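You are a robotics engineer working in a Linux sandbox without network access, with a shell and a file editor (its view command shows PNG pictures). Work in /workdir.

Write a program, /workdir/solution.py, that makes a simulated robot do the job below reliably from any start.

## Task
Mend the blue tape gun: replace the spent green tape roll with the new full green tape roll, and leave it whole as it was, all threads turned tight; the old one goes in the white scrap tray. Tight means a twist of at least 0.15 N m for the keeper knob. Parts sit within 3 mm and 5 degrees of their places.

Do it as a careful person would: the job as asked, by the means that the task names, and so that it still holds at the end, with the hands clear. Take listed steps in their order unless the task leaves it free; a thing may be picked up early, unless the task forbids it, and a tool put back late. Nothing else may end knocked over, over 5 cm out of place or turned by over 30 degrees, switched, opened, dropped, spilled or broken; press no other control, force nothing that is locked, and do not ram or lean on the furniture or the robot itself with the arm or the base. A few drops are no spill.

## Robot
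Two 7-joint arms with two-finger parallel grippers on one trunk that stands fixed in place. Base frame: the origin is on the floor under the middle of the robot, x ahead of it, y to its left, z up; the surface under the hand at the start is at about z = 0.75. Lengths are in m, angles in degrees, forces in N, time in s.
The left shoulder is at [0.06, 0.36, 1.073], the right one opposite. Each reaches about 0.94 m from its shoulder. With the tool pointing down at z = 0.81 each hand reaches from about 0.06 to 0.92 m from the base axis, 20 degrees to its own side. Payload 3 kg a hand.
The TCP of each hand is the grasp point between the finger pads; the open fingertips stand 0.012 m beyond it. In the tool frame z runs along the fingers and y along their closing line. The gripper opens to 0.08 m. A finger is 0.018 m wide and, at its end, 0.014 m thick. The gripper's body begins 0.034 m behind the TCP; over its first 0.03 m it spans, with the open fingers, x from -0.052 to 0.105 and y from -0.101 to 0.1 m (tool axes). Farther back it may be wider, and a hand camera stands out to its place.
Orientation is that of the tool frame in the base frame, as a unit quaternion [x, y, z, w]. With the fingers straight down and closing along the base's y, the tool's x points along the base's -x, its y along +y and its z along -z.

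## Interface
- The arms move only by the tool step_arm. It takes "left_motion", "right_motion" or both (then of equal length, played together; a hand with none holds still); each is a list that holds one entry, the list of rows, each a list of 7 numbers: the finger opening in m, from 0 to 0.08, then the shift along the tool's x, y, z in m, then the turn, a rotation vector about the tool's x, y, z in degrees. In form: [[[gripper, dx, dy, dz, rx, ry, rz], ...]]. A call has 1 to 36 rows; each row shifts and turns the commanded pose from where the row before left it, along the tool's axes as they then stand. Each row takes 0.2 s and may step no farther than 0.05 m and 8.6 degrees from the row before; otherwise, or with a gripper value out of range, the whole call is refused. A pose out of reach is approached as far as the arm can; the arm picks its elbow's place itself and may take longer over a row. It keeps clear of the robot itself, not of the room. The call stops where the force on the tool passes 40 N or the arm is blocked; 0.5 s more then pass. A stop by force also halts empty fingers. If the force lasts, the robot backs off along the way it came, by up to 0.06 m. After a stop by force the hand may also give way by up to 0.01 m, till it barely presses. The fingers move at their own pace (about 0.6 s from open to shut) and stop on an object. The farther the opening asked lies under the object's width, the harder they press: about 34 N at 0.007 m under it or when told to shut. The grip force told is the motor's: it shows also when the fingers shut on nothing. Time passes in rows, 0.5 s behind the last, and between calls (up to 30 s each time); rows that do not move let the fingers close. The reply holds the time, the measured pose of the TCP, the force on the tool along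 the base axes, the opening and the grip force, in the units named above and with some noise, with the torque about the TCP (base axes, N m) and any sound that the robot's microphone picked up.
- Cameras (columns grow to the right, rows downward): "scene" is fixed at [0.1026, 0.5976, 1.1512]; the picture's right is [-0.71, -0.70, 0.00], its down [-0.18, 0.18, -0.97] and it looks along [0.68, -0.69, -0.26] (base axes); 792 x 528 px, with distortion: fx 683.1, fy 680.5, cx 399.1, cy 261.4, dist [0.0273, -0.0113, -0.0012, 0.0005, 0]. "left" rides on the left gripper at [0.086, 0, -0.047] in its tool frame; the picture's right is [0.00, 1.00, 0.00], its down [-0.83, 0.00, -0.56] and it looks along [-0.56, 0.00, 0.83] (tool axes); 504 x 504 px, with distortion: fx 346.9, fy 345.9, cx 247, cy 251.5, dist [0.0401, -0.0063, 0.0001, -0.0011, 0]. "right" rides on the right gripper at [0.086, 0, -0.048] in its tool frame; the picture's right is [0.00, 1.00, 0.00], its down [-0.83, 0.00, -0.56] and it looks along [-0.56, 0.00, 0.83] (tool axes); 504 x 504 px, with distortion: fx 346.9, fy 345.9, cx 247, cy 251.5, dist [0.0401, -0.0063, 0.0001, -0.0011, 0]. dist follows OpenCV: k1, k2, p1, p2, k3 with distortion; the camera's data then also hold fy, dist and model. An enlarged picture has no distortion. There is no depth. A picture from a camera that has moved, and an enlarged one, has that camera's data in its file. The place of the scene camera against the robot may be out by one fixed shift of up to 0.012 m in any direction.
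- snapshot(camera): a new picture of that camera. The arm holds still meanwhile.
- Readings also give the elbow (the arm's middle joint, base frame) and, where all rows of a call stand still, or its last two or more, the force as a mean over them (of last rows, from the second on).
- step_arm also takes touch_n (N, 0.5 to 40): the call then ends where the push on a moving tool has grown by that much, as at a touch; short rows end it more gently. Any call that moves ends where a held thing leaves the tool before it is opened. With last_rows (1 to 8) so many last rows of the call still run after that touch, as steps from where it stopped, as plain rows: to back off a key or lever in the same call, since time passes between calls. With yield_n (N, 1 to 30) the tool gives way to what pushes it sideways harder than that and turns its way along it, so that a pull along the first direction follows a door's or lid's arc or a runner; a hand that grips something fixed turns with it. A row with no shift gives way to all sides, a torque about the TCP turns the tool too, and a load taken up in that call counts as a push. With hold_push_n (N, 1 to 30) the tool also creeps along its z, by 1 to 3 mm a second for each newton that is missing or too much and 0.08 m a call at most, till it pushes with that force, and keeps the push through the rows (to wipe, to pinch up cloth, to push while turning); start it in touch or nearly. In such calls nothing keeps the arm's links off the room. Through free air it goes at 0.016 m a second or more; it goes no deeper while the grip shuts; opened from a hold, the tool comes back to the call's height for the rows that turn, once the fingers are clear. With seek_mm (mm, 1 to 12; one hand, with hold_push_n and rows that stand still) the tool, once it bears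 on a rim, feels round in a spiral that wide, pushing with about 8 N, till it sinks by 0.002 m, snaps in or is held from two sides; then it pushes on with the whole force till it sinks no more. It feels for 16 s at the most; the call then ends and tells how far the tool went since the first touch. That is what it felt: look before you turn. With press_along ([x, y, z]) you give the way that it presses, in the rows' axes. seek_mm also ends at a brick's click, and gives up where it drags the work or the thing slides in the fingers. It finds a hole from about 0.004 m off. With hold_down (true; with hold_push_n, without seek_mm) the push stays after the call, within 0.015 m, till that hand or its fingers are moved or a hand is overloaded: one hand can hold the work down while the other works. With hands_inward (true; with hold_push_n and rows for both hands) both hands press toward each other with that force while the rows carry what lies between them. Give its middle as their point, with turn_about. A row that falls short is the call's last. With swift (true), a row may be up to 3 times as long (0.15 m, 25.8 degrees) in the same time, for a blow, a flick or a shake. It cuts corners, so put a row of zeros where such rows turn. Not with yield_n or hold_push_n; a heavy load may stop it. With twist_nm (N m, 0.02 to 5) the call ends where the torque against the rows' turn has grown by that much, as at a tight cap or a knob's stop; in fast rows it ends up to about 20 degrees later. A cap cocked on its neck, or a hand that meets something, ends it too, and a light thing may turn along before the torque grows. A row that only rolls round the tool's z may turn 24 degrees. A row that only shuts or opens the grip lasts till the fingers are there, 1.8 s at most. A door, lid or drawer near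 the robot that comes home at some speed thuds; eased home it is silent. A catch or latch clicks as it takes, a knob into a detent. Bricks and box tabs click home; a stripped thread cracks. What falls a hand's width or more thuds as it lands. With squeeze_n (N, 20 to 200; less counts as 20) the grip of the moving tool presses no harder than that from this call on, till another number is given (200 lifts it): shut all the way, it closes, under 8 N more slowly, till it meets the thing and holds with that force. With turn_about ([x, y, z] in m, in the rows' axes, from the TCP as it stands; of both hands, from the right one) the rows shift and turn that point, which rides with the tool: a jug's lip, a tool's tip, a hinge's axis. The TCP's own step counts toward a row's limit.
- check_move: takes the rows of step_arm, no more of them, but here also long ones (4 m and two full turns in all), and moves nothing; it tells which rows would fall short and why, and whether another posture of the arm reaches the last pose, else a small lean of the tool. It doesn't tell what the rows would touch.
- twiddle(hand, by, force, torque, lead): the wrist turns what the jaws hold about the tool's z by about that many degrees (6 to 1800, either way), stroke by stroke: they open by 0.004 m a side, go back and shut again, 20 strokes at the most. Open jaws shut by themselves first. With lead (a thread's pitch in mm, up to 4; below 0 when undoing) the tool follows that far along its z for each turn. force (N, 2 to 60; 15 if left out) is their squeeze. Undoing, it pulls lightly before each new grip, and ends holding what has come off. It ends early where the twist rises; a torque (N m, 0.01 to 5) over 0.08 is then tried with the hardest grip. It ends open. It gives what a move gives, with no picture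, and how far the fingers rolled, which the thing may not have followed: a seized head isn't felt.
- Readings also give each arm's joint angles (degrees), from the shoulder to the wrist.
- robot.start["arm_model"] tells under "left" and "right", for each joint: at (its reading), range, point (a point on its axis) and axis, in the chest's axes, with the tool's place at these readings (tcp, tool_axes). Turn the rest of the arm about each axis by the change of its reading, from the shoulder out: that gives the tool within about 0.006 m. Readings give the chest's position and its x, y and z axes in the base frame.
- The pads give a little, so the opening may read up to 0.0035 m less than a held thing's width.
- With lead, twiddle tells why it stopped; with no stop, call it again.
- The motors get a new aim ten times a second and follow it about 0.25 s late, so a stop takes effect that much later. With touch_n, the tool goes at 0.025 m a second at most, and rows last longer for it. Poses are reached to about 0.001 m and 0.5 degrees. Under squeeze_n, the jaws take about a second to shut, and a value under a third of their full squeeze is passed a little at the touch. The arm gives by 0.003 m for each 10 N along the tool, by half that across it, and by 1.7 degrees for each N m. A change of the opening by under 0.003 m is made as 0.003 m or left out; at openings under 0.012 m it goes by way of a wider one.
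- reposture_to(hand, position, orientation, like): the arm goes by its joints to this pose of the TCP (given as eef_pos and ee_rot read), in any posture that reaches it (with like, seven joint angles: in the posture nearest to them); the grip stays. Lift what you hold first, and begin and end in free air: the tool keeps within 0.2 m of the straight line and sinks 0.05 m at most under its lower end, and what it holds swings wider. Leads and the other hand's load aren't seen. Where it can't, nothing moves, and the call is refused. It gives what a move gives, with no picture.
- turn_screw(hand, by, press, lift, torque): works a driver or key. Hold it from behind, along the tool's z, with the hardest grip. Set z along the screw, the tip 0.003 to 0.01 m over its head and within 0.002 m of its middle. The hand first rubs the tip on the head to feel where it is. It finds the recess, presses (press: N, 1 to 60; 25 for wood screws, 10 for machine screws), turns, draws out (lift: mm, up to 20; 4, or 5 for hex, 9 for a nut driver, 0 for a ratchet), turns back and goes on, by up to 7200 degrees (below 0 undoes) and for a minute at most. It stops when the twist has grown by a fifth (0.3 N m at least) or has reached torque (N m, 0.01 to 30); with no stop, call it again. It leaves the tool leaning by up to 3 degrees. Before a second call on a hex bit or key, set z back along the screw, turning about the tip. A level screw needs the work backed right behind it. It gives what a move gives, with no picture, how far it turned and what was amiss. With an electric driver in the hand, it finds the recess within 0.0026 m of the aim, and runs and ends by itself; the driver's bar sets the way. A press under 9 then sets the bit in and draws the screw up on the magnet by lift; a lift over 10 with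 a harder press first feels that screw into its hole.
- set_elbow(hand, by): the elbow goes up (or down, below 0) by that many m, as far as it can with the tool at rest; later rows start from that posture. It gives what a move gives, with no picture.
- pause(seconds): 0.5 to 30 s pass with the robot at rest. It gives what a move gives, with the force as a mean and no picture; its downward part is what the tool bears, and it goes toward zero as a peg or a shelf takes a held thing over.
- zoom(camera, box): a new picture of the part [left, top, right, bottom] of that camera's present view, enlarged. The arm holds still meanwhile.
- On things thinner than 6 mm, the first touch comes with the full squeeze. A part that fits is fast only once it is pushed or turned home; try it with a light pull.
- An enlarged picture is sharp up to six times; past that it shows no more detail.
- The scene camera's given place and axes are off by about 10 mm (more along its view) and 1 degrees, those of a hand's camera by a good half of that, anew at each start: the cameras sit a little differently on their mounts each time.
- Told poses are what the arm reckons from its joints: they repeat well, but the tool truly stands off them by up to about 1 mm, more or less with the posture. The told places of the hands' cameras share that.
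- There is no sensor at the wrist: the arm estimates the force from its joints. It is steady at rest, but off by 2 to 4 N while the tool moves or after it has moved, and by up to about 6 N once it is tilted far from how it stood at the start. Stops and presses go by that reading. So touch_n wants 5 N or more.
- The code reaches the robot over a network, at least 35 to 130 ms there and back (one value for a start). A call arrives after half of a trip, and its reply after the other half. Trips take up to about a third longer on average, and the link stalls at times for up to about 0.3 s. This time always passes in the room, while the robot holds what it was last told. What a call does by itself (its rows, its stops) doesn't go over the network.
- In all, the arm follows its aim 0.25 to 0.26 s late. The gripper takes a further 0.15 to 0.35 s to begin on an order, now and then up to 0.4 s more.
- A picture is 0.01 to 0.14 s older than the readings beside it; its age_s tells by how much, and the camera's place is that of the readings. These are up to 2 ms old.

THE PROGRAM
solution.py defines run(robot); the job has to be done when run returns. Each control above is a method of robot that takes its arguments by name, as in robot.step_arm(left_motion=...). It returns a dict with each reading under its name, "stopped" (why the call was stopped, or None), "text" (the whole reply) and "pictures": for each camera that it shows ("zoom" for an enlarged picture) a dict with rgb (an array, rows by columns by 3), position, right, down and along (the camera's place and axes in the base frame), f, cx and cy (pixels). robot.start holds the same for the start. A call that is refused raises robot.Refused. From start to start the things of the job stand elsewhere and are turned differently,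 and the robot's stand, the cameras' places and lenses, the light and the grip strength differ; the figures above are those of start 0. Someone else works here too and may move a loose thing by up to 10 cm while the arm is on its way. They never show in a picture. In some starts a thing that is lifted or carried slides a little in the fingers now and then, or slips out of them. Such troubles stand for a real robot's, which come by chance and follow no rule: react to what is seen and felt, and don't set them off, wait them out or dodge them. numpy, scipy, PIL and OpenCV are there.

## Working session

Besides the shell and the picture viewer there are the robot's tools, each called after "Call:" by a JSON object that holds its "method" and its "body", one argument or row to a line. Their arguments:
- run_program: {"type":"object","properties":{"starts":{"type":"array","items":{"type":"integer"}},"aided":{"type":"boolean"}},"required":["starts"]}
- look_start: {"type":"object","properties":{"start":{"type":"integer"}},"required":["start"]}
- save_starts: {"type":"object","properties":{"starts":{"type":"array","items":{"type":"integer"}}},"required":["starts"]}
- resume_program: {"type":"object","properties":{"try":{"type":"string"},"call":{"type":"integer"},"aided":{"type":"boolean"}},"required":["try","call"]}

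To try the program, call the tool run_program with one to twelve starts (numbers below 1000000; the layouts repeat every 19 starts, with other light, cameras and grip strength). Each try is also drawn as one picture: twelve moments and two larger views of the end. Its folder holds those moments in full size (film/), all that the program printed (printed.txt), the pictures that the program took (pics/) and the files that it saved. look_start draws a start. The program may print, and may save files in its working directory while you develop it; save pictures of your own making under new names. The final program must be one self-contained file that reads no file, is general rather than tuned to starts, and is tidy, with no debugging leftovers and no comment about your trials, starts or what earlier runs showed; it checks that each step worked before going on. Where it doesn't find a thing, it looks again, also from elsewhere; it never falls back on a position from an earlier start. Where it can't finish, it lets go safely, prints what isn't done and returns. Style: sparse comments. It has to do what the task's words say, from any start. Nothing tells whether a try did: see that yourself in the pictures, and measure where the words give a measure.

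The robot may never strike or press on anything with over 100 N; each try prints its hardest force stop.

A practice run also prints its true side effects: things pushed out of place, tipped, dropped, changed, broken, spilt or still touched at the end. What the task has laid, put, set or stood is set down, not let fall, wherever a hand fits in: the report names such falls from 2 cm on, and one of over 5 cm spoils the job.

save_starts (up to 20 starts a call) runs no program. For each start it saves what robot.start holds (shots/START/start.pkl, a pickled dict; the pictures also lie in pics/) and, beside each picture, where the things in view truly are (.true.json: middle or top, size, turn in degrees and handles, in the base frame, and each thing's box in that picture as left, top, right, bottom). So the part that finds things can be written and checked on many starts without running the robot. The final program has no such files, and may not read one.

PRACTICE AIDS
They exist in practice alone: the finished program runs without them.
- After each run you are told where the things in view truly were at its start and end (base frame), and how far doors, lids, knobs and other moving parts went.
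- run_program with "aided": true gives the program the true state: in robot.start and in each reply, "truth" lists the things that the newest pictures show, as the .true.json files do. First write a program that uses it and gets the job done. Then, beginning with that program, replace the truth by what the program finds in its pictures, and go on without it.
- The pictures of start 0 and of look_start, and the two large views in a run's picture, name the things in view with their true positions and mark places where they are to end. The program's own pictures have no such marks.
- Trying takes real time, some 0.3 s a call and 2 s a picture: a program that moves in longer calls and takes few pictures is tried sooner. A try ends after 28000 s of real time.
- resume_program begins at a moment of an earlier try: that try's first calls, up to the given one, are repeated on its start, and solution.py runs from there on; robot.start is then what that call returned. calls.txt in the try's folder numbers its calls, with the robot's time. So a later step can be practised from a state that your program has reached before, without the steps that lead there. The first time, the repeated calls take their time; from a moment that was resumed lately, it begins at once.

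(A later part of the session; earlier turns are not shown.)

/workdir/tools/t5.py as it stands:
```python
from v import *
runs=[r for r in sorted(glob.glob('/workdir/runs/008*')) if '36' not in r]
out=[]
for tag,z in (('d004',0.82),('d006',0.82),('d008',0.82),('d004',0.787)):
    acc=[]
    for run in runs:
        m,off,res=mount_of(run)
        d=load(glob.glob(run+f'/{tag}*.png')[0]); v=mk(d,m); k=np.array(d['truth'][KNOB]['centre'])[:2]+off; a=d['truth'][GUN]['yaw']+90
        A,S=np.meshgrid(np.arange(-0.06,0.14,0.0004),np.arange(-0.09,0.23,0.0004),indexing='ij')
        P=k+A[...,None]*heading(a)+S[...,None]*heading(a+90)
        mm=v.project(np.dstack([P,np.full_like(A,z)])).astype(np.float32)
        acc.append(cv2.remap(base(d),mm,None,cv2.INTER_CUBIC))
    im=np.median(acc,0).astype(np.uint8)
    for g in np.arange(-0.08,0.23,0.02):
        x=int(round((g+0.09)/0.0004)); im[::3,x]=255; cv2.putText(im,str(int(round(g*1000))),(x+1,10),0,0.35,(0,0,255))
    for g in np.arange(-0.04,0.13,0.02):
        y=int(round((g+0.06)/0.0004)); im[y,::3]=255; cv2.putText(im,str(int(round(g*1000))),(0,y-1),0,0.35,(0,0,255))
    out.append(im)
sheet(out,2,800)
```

```bash
cd /workdir && cat build.sh && wc -l src/*.py && cat src/head.py src/vision.py
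```

```text
#!/bin/sh
cd /workdir
cat src/head.py src/vision.py src/things.py src/motion.py src/job.py > final.py
if [ "$1" = final ]; then cp final.py solution.py; else cat final.py src/dev.py $2 > solution.py; fi
python -m py_compile solution.py && wc -l solution.py
  101 src/aided0.py
   79 src/data1.py
   57 src/dev.py
   34 src/head.py
  542 src/job.py
    3 src/log0.py
  194 src/motion.py
   90 src/motion0.py
  173 src/things.py
  263 src/vision.py
 1536 total
from dataclasses import dataclass

import cv2
import numpy as np
from scipy.optimize import least_squares
from scipy.spatial.transform import Rotation as Rot

TABLE = 0.75
UP = np.array([0.0, 0.0, 1.0])


def at(xy, z):
    return np.array([xy[0], xy[1], z], float)


def heading(deg):
    return np.array([np.cos(np.radians(deg)), np.sin(np.radians(deg))])


def bearing(v):
    return np.degrees(np.arctan2(v[1], v[0]))


def wrap(deg, about=0.0, period=360.0):
    return (deg - about + period / 2) % period - period / 2 + about


def apart(a, b):
    return float(np.hypot(a[0] - b[0], a[1] - b[1]))


def ramp(x, low, high):
    return np.clip((x - low) / (high - low), 0, 1)


# ---------------------------------------------------------------- pictures

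FEATURES = {
    "chroma": lambda r, g, b: np.maximum(np.maximum(r, g), b) - np.minimum(np.minimum(r, g), b),
    "greener": lambda r, g, b: g - r,
    "redder": lambda r, g, b: r - g,
    "warmer": lambda r, g, b: r - b,
    "red": lambda r, g, b: r,
    "green": lambda r, g, b: ramp((g - np.maximum(r, b)) / (g + 10), 0.05, 0.2),
    "blue": lambda r, g, b: ramp((b - np.maximum(r, g)) / (b + 10), 0.08, 0.25),
    "grey": lambda r, g, b: ramp(FEATURES["chroma"](r, g, b) / (np.maximum(np.maximum(r, g), b) + 25), 0.27, 0.15),
    "pale": lambda r, g, b: FEATURES["grey"](r, g, b) * ramp(g / np.median(g), 0.25, 0.5),
}


def colour_gains(rgb):
    """Channel gains that take out the cast, judged by the wood and card of the bench."""
    r, g, b = rgb.reshape(-1, 3).T + 1.0
    warm = (b < 0.65 * g) & (r > g) & (g > 25)
    if warm.mean() < 0.1:
        return np.ones(3)
    return np.clip([1.19 / np.median((r / g)[warm]), 1, 0.56 / np.percentile((b / g)[warm], 85)], 0.85, 1.2)


class View:
    """One picture of a hand camera; mount corrects the camera's told place and axes."""

    def __init__(self, picture, mount, gains=1.0):
        self.channels = cv2.split(cv2.GaussianBlur((picture["rgb"] * gains).astype(np.float32), (0, 0), 0.9))
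        self.told = np.array(picture["position"], float), np.array([picture[k] for k in ("right", "down", "along")]).T
        self.focal = np.array([picture["f"], picture.get("fy", picture["f"])])
        self.middle = np.array([picture["cx"], picture["cy"]])
        self.dist = np.array(picture.get("dist", np.zeros(5)), float)
        self.seat(mount)
        self.hidden = np.zeros(self.channels[0].shape, np.uint8)
        self.maps = {}

    def hide(self, points, margin):
        outline = cv2.convexHull(self.project(points).astype(np.int32))
        cv2.fillConvexPoly(self.hidden, outline, 1)
        cv2.polylines(self.hidden, [outline], True, 1, 2 * margin)
        self.maps = {}

    def pose(self, mount):
        origin, axes = self.told
        return origin + axes @ mount[:3], axes @ Rot.from_rotvec(mount[3:]).as_matrix()

    def seat(self, mount):
        self.origin, self.axes = self.pose(mount)

    def project(self, points):
        d = (points - self.origin) @ self.axes
        depth = np.maximum(d[..., 2], 1e-3)
        x, y = np.clip(d[..., 0] / depth, -1.5, 1.5), np.clip(d[..., 1] / depth, -1.5, 1.5)
        k1, k2, p1, p2, k3 = self.dist
        rr = x * x + y * y
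        gain = 1 + rr * (k1 + rr * (k2 + rr * k3))
        u = x * gain + 2 * p1 * x * y + p2 * (rr + 2 * x * x)
        v = y * gain + 2 * p2 * x * y + p1 * (rr + 2 * y * y)
        return np.stack([u, v], -1) * self.focal + self.middle

    def sample(self, feature, points):
        """The feature at these points of the room, NaN where they are out of sight."""
        if feature not in self.maps:
            self.maps[feature] = np.where(self.hidden, np.nan, FEATURES[feature](*self.channels)).astype(np.float32)
        where = self.project(points).astype(np.float32)
        return cv2.remap(self.maps[feature], where, None, cv2.INTER_LINEAR, borderValue=np.nan)


# ---------------------------------------------------------------- shapes seen from above

CELL = 0.002


def grid(centre, half):
    n = int(half / CELL)
    steps = np.arange(-n, n + 1) * CELL
    return np.meshgrid(centre[0] + steps, centre[1] + steps, indexing="ij")


def band(inner, outer):
    return lambda a, s: (np.hypot(a, s) >= inner) & (np.hypot(a, s) <= outer)


def box(a0, a1, s0, s1):
    return lambda a, s: (a >= a0) & (a <= a1) & (s >= s0) & (s <= s1)


def frame(inner, outer):
    return lambda a, s: (np.maximum(abs(a), abs(s)) >= inner) & (np.maximum(abs(a), abs(s)) <= outer)


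def match(view, patches, near, half, yaws=(0.0,), size=0.07):
    """Best (score, xy, yaw) for patches of (feature, height, outline, weight) laid over the picture."""
    x, y = grid(near, half + size)
    layers = {}
    for feature, z, _, _ in patches:
        if (feature, z) not in layers:
            value = view.sample(feature, np.dstack([x, y, np.full_like(x, z)]))
            layers[feature, z] = np.nan_to_num(value, nan=0.3)
    u, v = grid((0, 0), size)
    far = np.hypot(x - near[0], y - near[1]) > half
    best = (-np.inf, None, None)
    for yaw in yaws:
        cos, sin = heading(yaw)
        kernels = dict.fromkeys(layers, 0)
        for feature, z, outline, weight in patches:
            inside = outline(u * cos + v * sin, v * cos - u * sin)
            kernels[feature, z] = kernels[feature, z] + inside * np.float32(weight / inside.sum())
        score = sum(cv2.filter2D(layers[key], -1, kernels[key]) for key in layers)
        score[far] = -np.inf
        peak = np.unravel_index(score.argmax(), score.shape)
        if score[peak] > best[0]:
            best = (float(score[peak]), np.array([x[peak], y[peak]]), float(yaw))
    return best


# ---------------------------------------------------------------- round edges

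SPOKES = np.array([at(heading(a), 0) for a in range(0, 360, 2)])
STEP = 0.00025


class Rim:
    """Outline of an upright cylinder, where the feature rises outward; it reaches drop below its top."""

    def __init__(self, feature, radius, drop=0.0, top=0.0):
        self.feature, self.radius, self.drop, self.top = feature, radius, drop, top

    def slopes(self, view, centre, tilt, reach):
        out, axis = tilt.apply(SPOKES), tilt.apply(UP)
        facing = np.sum((view.origin - centre) * out, 1) > self.radius
        lift = self.top - self.drop * facing
        offsets = np.arange(-round(reach / STEP), round(reach / STEP) + 1) * STEP
        points = centre + lift[:, None, None] * axis + (self.radius + offsets)[None, :, None] * out[:, None]
        value = cv2.GaussianBlur(view.sample(self.feature, points), (7, 3), 1.5, sigmaY=0.8)
        slope = np.nan_to_num(np.gradient(value, axis=1)).clip(0)
        return slope / max(np.percentile(slope.max(1), 80), 0.8), points, lift


class Sighting:
    """Edge points of coaxial rims in one view, as rays in the camera's axes."""

    def __init__(self, view, rims, centre, tilt, reach, swell):
        self.view = view
        traces = [rim.slopes(view, centre, tilt, 1.5 * reach + swell + 0.003) for rim in rims]
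        slope, points, lift = (np.concatenate(part) for part in zip(*traces))
        radii = np.repeat([rim.radius for rim in rims], len(SPOKES))
        effects = np.c_[np.tile(SPOKES[:, :2], (len(rims), 1)), radii / radii.max()]
        middle, rows = slope.shape[1] // 2, np.arange(len(slope))
        shifts, swells = (np.arange(-round(v / 0.0005), round(v / 0.0005) + 1) * 0.0005 for v in (reach, swell))
        trials = np.stack(np.meshgrid(shifts, shifts, swells), -1).reshape(-1, 3)
        columns = middle + np.round(trials @ effects.T / STEP).astype(np.int16)
        column = columns[np.minimum(slope, 0.6)[rows, columns].sum(1).argmax()]
        window = column[:, None] + np.arange(-5, 6)
        best = slope[rows[:, None], window].argmax(1)
        peak = window[rows, best]
        before, top, after = (slope[rows, peak + k] for k in (-1, 0, 1))
        keep = (top > 0.25) & (best > 0) & (best < 10)
        nudge = 0.5 * (after - before) / np.maximum(2 * top - before - after, 1e-6)
        edge = points[rows, peak] + nudge[:, None] * (points[:, 1] - points[:, 0])
        self.rays = ((edge - view.origin) @ view.axes)[keep]
        self.lift, self.radius = lift[keep], radii[keep]
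        self.spokes = len(slope)

    def errors(self, centre, tilt, mount=None):
        origin, axes = (self.view.origin, self.view.axes) if mount is None else self.view.pose(mount)
        eye, rays = tilt.inv().apply(origin - centre), tilt.inv().apply(self.rays @ axes.T)
        hits = eye[:2] + rays[:, :2] * ((self.lift - eye[2]) / rays[:, 2])[:, None]
        return np.hypot(*hits.T) - self.radius


def solve(residuals, start):
    return least_squares(lambda p: residuals(p) * 1e3, start, x_scale=0.001, loss="soft_l1", f_scale=0.25).x


LEVEL, LOOSE, TILTING = np.eye(5)[:2], np.eye(5)[:3], np.eye(5)


class Circle:
    """Rims fitted in one view. Free holds the ways they may move: shifts along, then tilts about the base axes."""

    def __init__(self, view, rims, centre, free=LOOSE, reach=0.005, tilt=(0.0, 0.0)):
        start, moved = np.r_[centre, np.radians(tilt) * 0.045], np.zeros(len(free))

        def pose(values):
            state = start + values @ free
            return state[:3], Rot.from_rotvec(at(state[3:], 0) / 0.045)

        for span in (reach, 0.0015, 0.001):
            self.sighting = Sighting(view, rims, *pose(moved), span, 0.7 * span if len(free) > 2 else 0.0)
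            if len(self.sighting.rays) < 25:
                break
            moved = solve(lambda p: self.sighting.errors(*pose(p)), moved)
        self.centre, self.tilt = pose(moved)
        self.xy, self.z = self.centre[:2], self.centre[2]
        self.axis, self.slant = self.tilt.apply(UP), np.degrees(self.tilt.magnitude())
        self.share = np.sum(abs(self.sighting.errors(self.centre, self.tilt)) < 0.0006) / self.sighting.spokes


def best_of(circles):
    return max(filter(None, circles), key=lambda circle: circle.share, default=None)


def calibrate(sightings, centre):
    """The camera's true seat on the hand, from views of one level circle of known height."""
    def misfit(p):
        return np.concatenate([s.errors(at(p[6:], centre[2]), Rot.identity(), p[:6]) for s in sightings])

    def prior(p):
        return np.tile(np.r_[p[:3] * 0.05, p[3:6] * 0.03], 60)

    p = solve(lambda p: np.r_[misfit(p), prior(p)], np.r_[np.zeros(6), centre[:2]])
    return p[:6], float(np.median(abs(misfit(p))))


# ---------------------------------------------------------------- round things in any pose

class Skin:
    """Rings of (radius, height, width facing out, width facing up) that show a feature, and halo rings that don't."""

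    def __init__(self, feature, level, rings, halo=()):
        out, both = SPOKES[::6], [*rings, *halo]
        self.feature, self.level = feature, level
        self.points = np.concatenate([r * out + z * UP for r, z, _, _ in both])
        self.normals = np.concatenate([r * (wall * out + face * UP) for r, _, wall, face in both])
        self.sign = np.repeat([1] * len(rings) + [-1] * len(halo), len(out))

    def rate(self, views, centres, axes):
        """For each pose a score, and the share of the skin that looks as it should."""
        slants = np.arccos(axes[:, 2:].clip(0, 1))
        turns = Rot.from_rotvec(np.cross(UP, axes) / np.sinc(slants / np.pi)).inv().as_matrix()
        points, normals = centres[:, None] + self.points @ turns, self.normals @ turns
        score = fits = area = 0
        for view in views:
            ray, value = view.origin - points, view.sample(self.feature, points)
            shown = np.sum(normals * ray, -1).clip(0) / np.sum(ray * ray, -1) ** 1.5 * np.isfinite(value)
            excess = np.nan_to_num(value - self.level) * self.sign
            score += np.sum(shown * excess, 1)
            fits += np.sum(shown * (excess > 0), 1)
            area += shown.sum(1)
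        sunk = (TABLE - 0.004 - points[:, self.sign > 0, 2].min(1)).clip(0)
        return score - 20 * sunk * area, fits / (area + 1e-9)


class Pose:
    """The centre and axis that lay a skin best over all the views, by a random search that narrows."""

    def __init__(self, views, skin, near, half=0.055):
        random = np.random.default_rng(0)
        centres = at(near, TABLE + 0.045) + random.uniform(-1, 1, (round(1e6 * half ** 2), 3)) * (half, half, 0.045)
        axes = random.normal(size=centres.shape)
        for spread in np.geomspace(0.01, 0.0007, 12):
            axes *= np.copysign(1, axes[:, 2:]) / np.linalg.norm(axes, axis=1, keepdims=True)
            scores, shares = skin.rate(views, centres, axes)
            parents = np.repeat(np.argsort(-scores)[:30], 15)
            self.centre, self.axis, self.score, self.share = (v[parents[0]] for v in (centres, axes, scores, shares))
            steps = random.normal(size=(len(parents), 6)) * spread
            steps[::15] = 0
            centres, axes = centres[parents] + steps[:, :3], axes[parents] + steps[:, 3:] / 0.035
        self.xy, self.slant = self.centre[:2], np.degrees(np.arccos(min(self.axis[2], 1)))
```

```bash
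cd /workdir && cat src/things.py; echo ------; cat /tmp/t5.py; echo -----; cat tools/ev_knob2.py; echo ----; cat tools/ev_knob.py
```

```text
# ---------------------------------------------------------------- the things of the job

WIDTH = 0.048                   # of a roll
FLANGE_Z = TABLE + 0.013        # the gun lies on its side, hub upward
ROLL_Z = FLANGE_Z + WIDTH
DISC_Z = TABLE + 0.064          # top of the knob's disc when tight
THREAD = 0.0076                 # how far the knob travels on its thread
STUD_TIP = 0.0055               # how much higher it rests when its bore misses the stud
PITCH = 1.25                    # mm
HANDLE = (0.0445, 0.178)        # where to hold the gun, in its own axes from the hub
TALL = [(0, 0), (0.08, -0.02), (0.1, 0.03), (0.03, 0.085), (0.07, 0.085)]   # its high parts, likewise
PLATE_Z, HANDLE_Z, TRAY_Z = TABLE + 0.068, TABLE + 0.037, TABLE + 0.004


@dataclass(eq=False)
class Part:
    """A round part. Its place is the middle of its top face (of the disc, for the knob)."""
    name: str
    patches: list
    rims: list
    height: float               # of that face over what the part stands on
    arm_out: float              # the grip's distance from the axis
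    grip_up: float              # the grip's height over that face
    thick: float                # between the pads
    opening: float
    radius: float
    skin: Skin
    share: float = 0.35         # of its rims that must show
    yaws: tuple = (0.0,)

    def guess(self, view, near, half, top):
        patches = [(feature, top - drop, outline, weight) for feature, drop, outline, weight in self.patches]
        return match(view, patches, near, half, self.yaws)[:2]

    def fit(self, view, xy, top, free=LOOSE, tilt=(0, 0)):
        circle = Circle(view, self.rims, at(xy, top), free, 0.007, tilt)
        return circle if circle.share > self.share and abs(circle.z - top) < 0.03 else None

    def find(self, view, near, half, top, free=LOOSE):
        score, xy = self.guess(view, near, half, top)
        return self.fit(view, xy, top, free) if score > 0.3 else None

    def find_uncalibrated(self, view, near, top):
        """As find, but the camera may see the part well above or under its true height."""
        return best_of(self.find(view, near, 0.03, top + error) for error in (0, -0.015, 0.015))

    def find_askew(self, view, near, half, top):
        """As find, but the part may also lean on something."""
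        score, xy = self.guess(view, near, half, top)
        if score < 0.15:
            return None
        level = self.fit(view, xy, top)
        if level is not None and level.share > self.share + 0.15:
            return level
        leaning = best_of(self.fit(view, xy, top, TILTING, 9 * heading(way)) for way in range(0, 360, 60))
        return leaning if leaning and (level is None or leaning.share > level.share + 0.15) else level

    def spot(self, view, near, half):
        """A rough place on the table, from afar."""
        score, xy = self.guess(view, near, half, TABLE + self.height)
        return xy if score > 0.9 or score > 0.45 and self.fit(view, xy, TABLE + self.height) else None


def near_side(outline):
    return lambda a, s: outline(a, s) & (a > 0.6 * abs(s))


def roll_skin(radius):
    faces = [((radius + 0.04) / 2, end * WIDTH / 2, 0, end * (radius - 0.04)) for end in (-1, 1)]
    return Skin("green", 0.25, [(radius, z * WIDTH / 12, WIDTH / 6, 0) for z in range(-5, 6, 2)] + faces)


KNOB_SKIN = Skin("grey", 0.5,
                 [(0.0148, 0.011, 0.018, 0), (0.01, 0.019, 0, 0.01)]
                 + [(r, 0, 0, 0.009) for r in (0.02, 0.03, 0.037, 0.0415)],
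                 [(r, 0, 0, 0.009) for r in (0.046, 0.05)])
KNOB = Part("keeper knob",
            [("grey", 0, band(0, 0.042), 1), ("grey", 0, band(0.046, 0.056), -1)],
            [Rim("chroma", 0.0437, 0.0015), Rim("red", 0.0045, top=0.0184)],
            height=0.0025, arm_out=0.0, grip_up=0.015, thick=0.0295, opening=0.048, radius=0.0437,
            skin=KNOB_SKIN, share=0.55)
FULL = Part("full roll",
            [("green", 0, band(0.042, 0.049), 1), ("green", 0, band(0.028, 0.038), -1)],
            [Rim("greener", 0.0402), Rim("redder", 0.0497, WIDTH)],
            height=WIDTH, arm_out=0.044, grip_up=-0.008, thick=0.013, opening=0.054, radius=0.0503,
            skin=roll_skin(0.0503))
SPENT = Part("spent roll",
             [("green", WIDTH / 2, near_side(band(0.038, 0.045)), 1), ("green", 0, band(0.028, 0.038), -1),
              ("green", WIDTH, near_side(band(0.044, 0.052)), -0.5),
              ("green", 0, lambda a, s: near_side(band(0.043, 0.05))(-a, s), -1)],
             [Rim("red", 0.038), Rim("redder", 0.0412, WIDTH)],
             height=WIDTH, arm_out=0.0395, grip_up=-0.006, thick=0.0045, opening=0.02, radius=0.0413,
             skin=roll_skin(0.0413), yaws=tuple(range(0, 360, 30)))
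FLANGE = [Rim("warmer", 0.0425, 0.002)]

GUN = [("blue", PLATE_Z, box(0.066, 0.116, -0.032, 0.04), 0.4),
       ("blue", PLATE_Z, box(0.01, 0.079, 0.075, 0.1), 0.35),
       ("blue", PLATE_Z, box(0.12, 0.13, -0.034, 0.04), -0.2),
       ("blue", PLATE_Z, box(0.06, 0.118, -0.046, -0.036), -0.2),
       ("blue", PLATE_Z, box(0.008, 0.081, 0.104, 0.114), -0.2),
       ("blue", PLATE_Z, box(0.084, 0.094, 0.073, 0.102), -0.15),
       ("grey", HANDLE_Z, box(0.028, 0.061, 0.115, 0.2), 0.25),
       ("grey", HANDLE_Z, lambda a, s: box(0.023, 0.033, 0.12, 0.18)(abs(a - HANDLE[0]), s), -0.25)]
TRAY = [("pale", TABLE + 0.032, frame(0, 0.07), 1), ("pale", TABLE + 0.032, frame(0.076, 0.092), -1)]


def find_gun(view, near, half):
    """The hub's place and the way from the hub to the roller side, or None."""
    _, xy, yaw = match(view, GUN, near, half, range(-180, 180, 10), 0.21)
    score, xy, yaw = match(view, GUN, xy, 0.012, yaw + np.arange(-6.0, 6.1), 0.21)
    return (xy, yaw) if score > 0.5 else None


def find_roll(view, near, half, roll, other):
    """The rough place of a green roll, however it lies, apart from the one at other; or None."""
    x, y = grid(near, half + 0.04)
    green = np.nan_to_num(view.sample("green", np.dstack([x, y, np.full_like(x, TABLE + 0.03)])))
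    for _ in range(3):
        green[np.hypot(x - other[0], y - other[1]) < 0.065] = 0
        amount = cv2.blur(green, (41, 41), borderType=cv2.BORDER_CONSTANT)
        peak = np.unravel_index(amount.argmax(), amount.shape)
        if amount[peak] < 0.03:
            break
        other = x[peak], y[peak]
        pose = Pose([view], roll.skin, other)
        if pose.share > 0.45:
            return pose.xy
    return None


def find_fallen_knob(views, near):
    """The knob's rims in any pose, from views that go round it in turn; or None."""
    circles = []
    for three in zip(views, views[1:], views[2:]):
        pose = Pose(three, KNOB.skin, near, 0.1)
        tilt = pose.slant * heading(bearing(pose.axis) + 90)
        circles += [Circle(view, KNOB.rims, pose.centre, TILTING, 0.004, tilt) for view in three]
    return best_of(circle for circle in circles if circle.share > 0.62)


def find_tray(view, near, half):
    score, xy, yaw = match(view, TRAY, near, half, range(0, 90, 6), 0.14)
    return (xy, yaw) if score > 0.68 else None


def tray_stands(view, xy, yaw):
    """Whether as much of the tray as is in sight is still at that place."""
    u, v = grid((0, 0), 0.095)
    plane = u[..., None] * at(heading(yaw), 0) + v[..., None] * at(heading(yaw + 90), 0)
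    score = 0
    for feature, z, outline, weight in TRAY:
        value = view.sample(feature, at(xy, z) + plane)
        shown = value[outline(u, v) & np.isfinite(value)]
        score += weight * shown.sum() / (len(shown) + 5)
    return score > 0.55


def find_flange(view, near, share):
    circle = Circle(view, FLANGE, at(near, FLANGE_Z), LEVEL, 0.008)
    return circle if circle.share > share else None


def free_spot(view, wish, room):
    """The place nearest to the wish with that much bare table round it, or None."""
    x, y = grid(wish, 0.25)
    floor = np.dstack([x, y, np.full_like(x, TABLE)])
    clutter = sum(view.sample(feature, floor) for feature in ("grey", "green", "blue"))
    bare = cv2.blur(np.nan_to_num(clutter, nan=1.0), (3, 3)) < 0.4
    clear = cv2.distanceTransform(np.pad(bare, 1).astype(np.uint8), cv2.DIST_L2, 5)[1:-1, 1:-1] * CELL
    cost = np.hypot(x - wish[0], y - wish[1]) + 3 * np.maximum(room - clear, 0)
    best = np.unravel_index(cost.argmin(), cost.shape)
    return np.array([x[best], y[best]]) if clear[best] > 0.7 * room else None
------
exec(open('/workdir/tools/ev_knob2.py').read())
RING = cv2.circle(np.zeros((21, 21), np.uint8), (10, 10), 10, 1)
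def pit(r, g, b):
    light = cv2.GaussianBlur(r + g + b, (0, 0), 1.2) + 10
    grey = cv2.filter2D(FEATURES["grey"](r, g, b), -1, RING / RING.sum())
    return ramp(cv2.erode(light, RING) / light, 1.0, 2.0) * ramp(grey, 0.4, 0.8)
def edge(r, g, b):
    slopes = np.array([np.gradient(cv2.GaussianBlur(np.log(c + 10), (0, 0), 1.0)) for c in (r, g, b)])
    return cv2.GaussianBlur(ramp(np.sqrt((slopes ** 2).sum((0, 1))), 0.03, 0.12), (0, 0), 1.0)
FEATURES.update(pit=pit, edge=edge)
def find(views, near):
    x, y = grid(near, 0.14)
    cells = np.concatenate([np.dstack([x, y, np.full_like(x, z)]) for z in np.arange(TABLE + 0.01, TABLE + 0.1, CELL)])
    seen = np.nan_to_num([view.sample("pit", cells) for view in views])
    votes = (seen.sum(0) - seen.max(0))
    cells=cells.reshape(-1,3); votes=votes.ravel(); out=[]
    for _ in range(3):
        i=votes.argmax(); close=np.linalg.norm(cells-cells[i],axis=1)<0.012; v=votes[i]
        w=(votes[close]-0.7*v).clip(0); mouth=np.average(cells[close],0,w+1e-9); votes[close]=0
        tilts=np.array([(a,b,0) for a in range(-75,76,3) for b in range(-75,76,3) if np.hypot(a,b)<=75])
        turns=Rot.from_rotvec(tilts,degrees=True).inv().as_matrix()
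        res=[]
        for depth in (0.0184,0.0):
            pts=mouth+(0.0437*SPOKES[::4]-depth*UP)@turns
            sc=np.sort([np.nan_to_num(view.sample("edge",pts)).mean(1) for view in views],0)[-3:].mean(0)
            j=sc.argmax(); ax=turns[j][2]; res.append((round(float(sc[j]),2),round(np.hypot(*tilts[j][:2])),round(bearing(ax)),mouth-0.0104*ax))
        out.append((round(float(v),2),res))
    return out
def one(t):
    vs,k,near,hub=load(t) if len(t)==6 else load3(t); s=f"{t[0][14:]} truth {k['centre']} {k['tilt']}\n"
    t0=time.time()
    for v,res in find(vs,near): s+=f'    {v} {res}\n'
    return s+f'    {time.time()-t0:.1f} s\n'
def load3(t):
    vs,js=zip(*map(dview,t)); k=js[0]['truth'].get('keeper knob')
    return vs,k,np.array(js[0]['pos'][:2])-0.06*Rot.from_quat(js[0]['rot']).apply([1,0,0])[:2],None
if __name__=='__main__':
    for t in sets()+triples()[::2]: print(one(t),end='')
-----
exec(open('/workdir/tools/ev_knob.py').read().split("if __name__")[0])
import itertools, multiprocessing as mp
def sets():
    out=[]
    for run in sorted(glob.glob('/workdir/runs/0[4-9][0-9]_start*')):
        fs=sorted(glob.glob(run+'/d*_right.json'))
        if '040_' in run: out.append(fs[:6]); continue
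        fs=[f for f in fs if json.load(open(f))['extra']['where'].split('/')[-1] in ('recover_knob','') and json.load(open(f))['gap']>0.07]
        out+=[fs[i:i+6] for i in range(0,len(fs)-5,6)]
    return out
def load(t):
    vs,js=zip(*map(dview,t)); k=js[-1]['truth'].get('keeper knob')
    near=np.array(js[2]['pos'][:2])-0.06*Rot.from_quat(js[2]['rot']).apply([1,0,0])[:2]
    g=js[-1]['truth']['blue tape gun']; hub=np.array(g['centre'][:2])+0.068*heading(g['yaw'])+0.038*heading(g['yaw']-90)
    return vs,k,near,hub
----
import json, glob, sys, time
import numpy as np, cv2
for _f in ('head','vision','things'): exec(open(f'/workdir/src/{_f}.py').read())
np.set_printoptions(precision=3,suppress=True,linewidth=170)
def dview(f):
    j=json.load(open(f)); p=j['cam']; p['rgb']=cv2.imread(f[:-5]+'.png')[...,::-1]
    v=View(p,np.array(j['extra']['mount']),np.array(j['extra']['gains']))
    pos,rot=np.array(j['pos']),Rot.from_quat(j['rot'])
    for s in (-1,1):
        v.hide(pos+rot.apply([(x,s*(j['gap']/2+y),z) for x in (-0.011,0.011) for y,z in ((-0.001,0.013),(0.016,0.013),(-0.001,-0.036),(0.035,-0.036))]),5)
    return v,j
def triples(pattern='/workdir/runs/*/d*_right.json'):
    fs=[f for f in sorted(glob.glob(pattern)) if json.load(open(f)).get('extra',{}).get('where','').endswith('lay_knob_flat')]
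    return [fs[i:i+3] for i in range(0,len(fs),3)]
if __name__=='__main__':
  for t in triples():
    vs,js=zip(*map(dview,t)); k=js[0]['truth'].get('keeper knob')
    near=np.mean([np.array(j['pos'][:2])-0.06*Rot.from_quat(j['rot']).apply([1,0,0])[:2] for j in js],0)
    print(t[0][14:], 'truth',k and (k['centre'],k['tilt']),'near',near)
    t0=time.time()
    for c in [near]+[near+0.075*heading(w) for w in range(0,360,60)]:
        p=Pose(vs,KNOB.skin,c,0.045); tilt=p.slant*heading(bearing(p.axis)+90)
        cs=[Circle(v,KNOB.rims,p.centre,TILTING,0.004,tilt) for v in vs]
        print('    ',p.centre,'slant %.0f way %.0f share %.2f score %.2f'%(p.slant,bearing(p.axis),p.share,p.score),np.array([c.share for c in cs]))
    print('    time',round(time.time()-t0,1))
```

```bash
cd /workdir && cat src/motion.py src/dev.py
```

```text
# ---------------------------------------------------------------- arms

DOWN = Rot.from_quat([0, 1, 0, 0])
SHOULDER = {"left": np.array([0.06, 0.36]), "right": np.array([0.06, -0.36])}
REACH = 0.775                   # from the shoulder, with the tool straight down
CLEAR_Z = TABLE + 0.135         # from here up a hand and its load pass over everything
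EASY_POSTURE = [0, 12, 0, 105, 0, 65, 0]


class Failure(Exception):
    pass


def attitude(yaw, lean):
    return Rot.from_rotvec(at(lean, 0), degrees=True) * Rot.from_euler("z", yaw, degrees=True) * DOWN


class Arm:
    """A hand that points down, turned by yaw, and leans outward only where it must to reach."""

    def __init__(self, robot, side):
        self.robot, self.side = robot, side
        self.mount, self.gains = np.zeros(6), colour_gains(robot.start["pictures"][side]["rgb"])
        self.load, self.offset = None, np.zeros(3)      # the part held, and its place in the tool's axes
        self.note(robot.start)
        self.grip = min(self.gap, 0.08)
        self.sync()

    def note(self, reply):
        self.pos = np.array(reply[self.side + "_eef_pos"], float)
        self.rot = Rot.from_quat(reply[self.side + "_ee_rot"])
        self.gap = reply[self.side + "_finger_gap"]
        self.joints = reply[self.side + "_joint angles"]
        return reply

    def sync(self):
        """Takes the measured pose as the commanded one; the joints tell how far the wrist is wound."""
        pointing = self.rot.apply(UP)
        axis = np.cross(-UP, pointing)
        sine = max(np.linalg.norm(axis), 1e-9)
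        lean = np.degrees(np.arctan2(sine, -pointing[2])) * axis / sine
        level = Rot.from_rotvec(-lean, degrees=True) * self.rot
        wound = self.joints[0] + self.joints[2] - self.joints[6]
        self.aim, self.lean = self.pos.copy(), lean[:2]
        self.yaw = wrap(bearing(-level.apply([1, 0, 0])), wound if self.side == "right" else -wound)

    def play(self, rows, **options):
        for i in range(0, len(rows), 36):
            part = [[float(v) for v in row] for row in rows[i:i + 36]]
            reply = self.note(self.robot.step_arm(**{self.side + "_motion": [part]}, **options))
            cut_short = reply["stopped"] or "out of reach" in reply["text"]
            if cut_short or "hold_push_n" in options:
                self.sync()
            if cut_short:
                return False
        return True

    def move(self, pos=None, yaw=None, lean=None, speed=0.24, **options):
        pos = self.aim if pos is None else np.array(pos, float)
        yaw = self.yaw if yaw is None else yaw
        lean = self.lean if lean is None else np.array(lean, float)
        count = max(np.linalg.norm(pos - self.aim) / (0.2 * speed),
                    (abs(yaw - self.yaw) + np.linalg.norm(lean - self.lean)) / 8.4)
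        steps = np.ones(max(1, int(np.ceil(count))))
        if count > 2 and "touch_n" not in options:
            steps = np.r_[1 / 3, 2 / 3, steps[1:], 2 / 3, 1 / 3]
        p0, r0, rows = self.aim, attitude(self.yaw, self.lean), []
        for s in np.cumsum(steps) / steps.sum():
            p = self.aim + s * (pos - self.aim)
            r = attitude(self.yaw + s * (yaw - self.yaw), self.lean + s * (lean - self.lean))
            rows.append([self.grip, *r0.inv().apply(p - p0), *(r0.inv() * r).as_rotvec(degrees=True)])
            p0, r0 = p, r
        self.aim, self.yaw, self.lean = pos, yaw, lean
        return self.play(rows, **options)

    def jaws(self, grip, **options):
        self.grip = min(grip, 0.08)
        self.play([[self.grip, 0, 0, 0, 0, 0, 0]] * 3, **options)

    def twist(self, by, torque):
        """Rolls the tool slowly clockwise; tells how far it got before the twist rose, None if it didn't."""
        start = self.yaw
        rows = [[self.grip, 0, 0, 0, 0, 0, 4]] * round(by / 4)
        reply = self.note(self.robot.step_arm(**{self.side + "_motion": [rows]}, twist_nm=torque))
        self.sync()
        return start - self.yaw if "torque grew" in (reply["stopped"] or "") else None

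    def twiddle(self, by, force, **options):
        lead = PITCH if by > 0 else -PITCH
        reply = self.note(self.robot.twiddle(hand=self.side, by=round(by), force=force, lead=lead, **options))
        self.grip = min(self.gap, 0.08)
        self.sync()
        return reply["stopped"] or ""

    def distance(self, xy):
        return apart(xy, SHOULDER[self.side])

    def lean_for(self, xy):
        out = (xy[:2] - SHOULDER[self.side]) / self.distance(xy)
        return np.clip((self.distance(xy) - REACH) / 0.0032, 0, 26) * np.array([out[1], -out[0]])

    def yaw_for(self, xy, wish, play):
        """The yaw nearest to the wish within that much of the middle of the wrist's range."""
        middle = bearing(xy - SHOULDER[self.side]) + (42 if self.side == "right" else -42)
        return middle + np.clip(wrap(wish - middle), -play, play)

    def rise(self):
        return self.aim[2] > CLEAR_Z - 0.002 or self.move(at(self.aim, CLEAR_Z), speed=0.1 if self.load else 0.2)

    def travel(self, pos, yaw=None, grip=None, lean=None):
        """Goes up, across and down."""
        if apart(pos, self.aim) > 0.012 and not self.rise():
            return False
        self.grip = self.grip if grip is None else grip
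        across = pos if apart(pos, self.aim) <= 0.012 else at(pos, max(pos[2], CLEAR_Z))
        goal = across, self.yaw if yaw is None else yaw, self.lean_for(pos) if lean is None else lean
        speed = 0.16 if self.load else 0.24
        arrived = self.move(*goal, speed) or self.untwist() and self.move(*goal, speed)
        return arrived and (across[2] == pos[2] or self.move(pos))

    def untwist(self):
        """Brings an arm whose shoulder or wrist has flipped back to an easy posture; false if neither has."""
        if max(abs(self.joints[0]), abs(self.joints[4])) < 90 and self.joints[5] > 5:
            return False
        self.move(at(self.aim, TABLE + 0.25))
        place = at(SHOULDER[self.side] + (0.6, 0), TABLE + 0.3)
        try:
            self.note(self.robot.reposture_to(hand=self.side, position=place.tolist(),
                                              orientation=DOWN.as_quat().tolist(), like=EASY_POSTURE))
        except self.robot.Refused:
            return False
        self.sync()
        return True

    def lower(self, z, touch=6):
        """Goes down to z or to a touch; true if nothing was in the way."""
        return self.move(at(self.aim, z), speed=0.04, touch_n=touch) or self.pos[2] < z + 0.0015

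    def grab(self, pos, yaw, lean, thick):
        """Comes in along the leaning fingers, grips and draws back; true if it holds something that thick."""
        opening, held, lean = thick + 0.028, False, lean + self.lean_for(pos)
        above = pos + attitude(yaw, lean).apply([0, 0, -0.05])
        if self.travel(above, yaw, min(opening, 0.08), lean):
            self.move(pos, speed=0.04, touch_n=6)
            self.jaws(0.0)
            held = abs(self.gap - thick) < 0.004 and self.move(above, speed=0.04, touch_n=12)
            if not held:
                self.jaws(opening)
                self.move(above, speed=0.06)
        self.rise()
        return held

    def holds(self, part):
        return abs(self.gap - part.thick) < 0.003

    def look(self, bare=False):
        """A picture with the fingers and the load masked out, unless bare."""
        view = View(self.robot.snapshot(camera=self.side)["pictures"][self.side], self.mount, self.gains)
        if bare:
            return view
        margin = 5 if self.mount.any() else 20
        for side in (-1, 1):
            finger = [(x, side * (self.gap / 2 + y), z) for x in (-0.011, 0.011)
                      for y, z in ((-0.001, 0.013), (0.016, 0.013), (-0.001, -0.036), (0.035, -0.036))]
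            view.hide(self.pos + self.rot.apply(finger), margin)
        if self.load:
            ring = self.pos + self.rot.apply(self.offset) + 0.053 * SPOKES
            view.hide(np.r_[ring, ring - self.load.height * UP], margin)
        return view

    def look_round(self, xy, turns=(0, -65, 65)):
        views = []
        for turn in turns:
            yaw = bearing(xy - SHOULDER[self.side]) + turn
            self.travel(at(xy - 0.06 * heading(yaw), TABLE + 0.2), yaw, 0.08)
            views.append(self.look())
        return views

    def learn_mount(self, circles, z):
        """Calibrates the camera on views of one level circle at that height; false if they don't agree."""
        mount, misfit = calibrate([circle.sighting for circle in circles], at(circles[-1].xy, z))
        if misfit > 0.0004 or np.linalg.norm(mount) > 0.05:
            return False
        self.mount = mount
        return True

    def inspect(self):
        """Measures how the load sits in the fingers; None if it isn't seen there."""
        view, closing = self.look(bare=True), self.rot.apply([0, 1, 0])[:2]
        free = np.r_[LOOSE, [[0, 0, 0, *closing]]]
        guess = self.pos + self.rot.apply(self.offset)
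        best = best_of(Circle(view, self.load.rims, guess, free, 0.007, tilt * closing) for tilt in (0, -7, 7))
        return best if best.share > 0.12 else None


# ================= development only
import json as _json, builtins as _b, traceback as _tb, sys as _sys
def _log(*a):
    with open('log.txt', 'a') as f: _b.print(*a, file=f)
np.set_printoptions(precision=4, suppress=True, linewidth=200)
def _where():
    return '/'.join(f.name for f in _tb.extract_stack() if f.name in vars(Job) and f.name not in ('use',))
class _Spy:
    def __init__(s, robot):
        s.r, s.start, s.Refused, s.n, s.last, s.truth = robot, dict(robot.start), robot.Refused, 0, dict(robot.start), {}
        if not all(c in (s.start.get('pictures') or {}) for c in ('left', 'right')):
            if 'right_eef_pos' not in s.start: s.start = dict(robot.pause(seconds=0.5)); s.last = dict(s.start)
            s.start['pictures'] = {c: {'rgb': np.zeros((4, 4, 3))} for c in ('left', 'right')}
    def __getattr__(s, name):
        def call(**kw):
            r = getattr(s.r, name)(**kw); s.n += 1
            for t in r.get('truth') or []:
                if 'centre' in t: s.truth[t['name']] = t
            if name == 'snapshot':
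                c = kw['camera']; p = r['pictures'][c]; f = f'd{s.n:03d}_{c}'
                cv2.imwrite(f + '.png', p['rgb'][..., ::-1])
                _json.dump({'cam': {k: (v.tolist() if hasattr(v, 'tolist') else v) for k, v in p.items() if k != 'rgb'}, 'side': c, 'pos': list(s.last[c + '_eef_pos']), 'rot': list(s.last[c + '_ee_rot']), 'gap': s.last[c + '_finger_gap'], 'truth': s.truth, 'extra': {'where': _where(), 'mount': getattr(_JOB[0], c).mount.tolist(), 'gains': getattr(_JOB[0], c).gains.tolist()}}, open(f + '.json', 'w'), default=lambda v: v.tolist())
                _log(f'{s.n:3d} look {c} [{_where()}]', ' '.join(f"{n[0].upper()}{t['centre']}{t.get('tilt')}".replace(', ', ' ').replace('0.', '.') + (f"@{t['yaw']:.0f}" if n[0] in 'kb' else '') for n, t in sorted(s.truth.items()) if n.split()[0] in ('keeper', 'spent', 'full', 'blue', 'white')))
                return r
            s.last.update(r)
            h = kw.get('hand') or ('left' if 'left_motion' in kw else 'right')
            o = {k: v for k, v in kw.items() if 'motion' not in k and k != 'hand'}
            notes = [l[:150] for l in r['text'].split('\n') if not l.startswith(('left_', 'right_', 'chest', 't:')) and 'joints allow' not in l]
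            _log(f"{s.n:3d} {h[0]} {name[:4]} t={r['t']}", np.array(r[h + '_eef_pos']), 'F', np.array(r[h + '_contact_force']).round(1), 'Mz', r[h + '_wrist_torque'][2], 'gap', r[h + '_finger_gap'], r[h + '_finger_force'], 'J' + ','.join('%.0f' % v for v in r[h + '_joint angles']), o or '', notes or '', f'[{_where()}]')
            return r
        return call
_JOB = []
_job_init = Job.__init__
def _init(self, robot): _JOB.append(self); _job_init(self, robot)
Job.__init__ = _init
def _wrap(f, show):
    def g(*a, **k):
        out = f(*a, **k); _log('      ', show(out, a)); return out
    return g
_circle_init = Circle.__init__
def _ci(self, view, rims, *a, **k):
    _circle_init(self, view, rims, *a, **k); _log('         circle', rims[0].feature, self.centre, 'share %.2f slant %.1f' % (self.share, self.slant))
Circle.__init__ = _ci
match = _wrap(match, lambda o, a: f'  match {a[1][0][0]} {o[0]:.2f} {o[1]} {o[2]}')
calibrate = _wrap(calibrate, lambda o, a: f'calibrate {o}')
free_spot = _wrap(free_spot, lambda o, a: f'free {o} wish {a[1]}')
Job.sits_square = _wrap(Job.sits_square, lambda o, a: f'sits_square {o} {a[1].offset}')
tray_stands = _wrap(tray_stands, lambda o, a: f'tray_stands {o}')
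_pose_init = Pose.__init__
def _pi(self, views, skin, *a):
    _pose_init(self, views, skin, *a); _log('         pose', len(views), [p.radius for p in (KNOB, FULL, SPENT) if p.skin is skin][0], self.centre, 'slant %.0f way %.0f share %.2f score %.3g' % (self.slant, bearing(self.axis), self.share, self.score))
Pose.__init__ = _pi
_run = run
def run(robot):
    _run(_Spy(robot))
```

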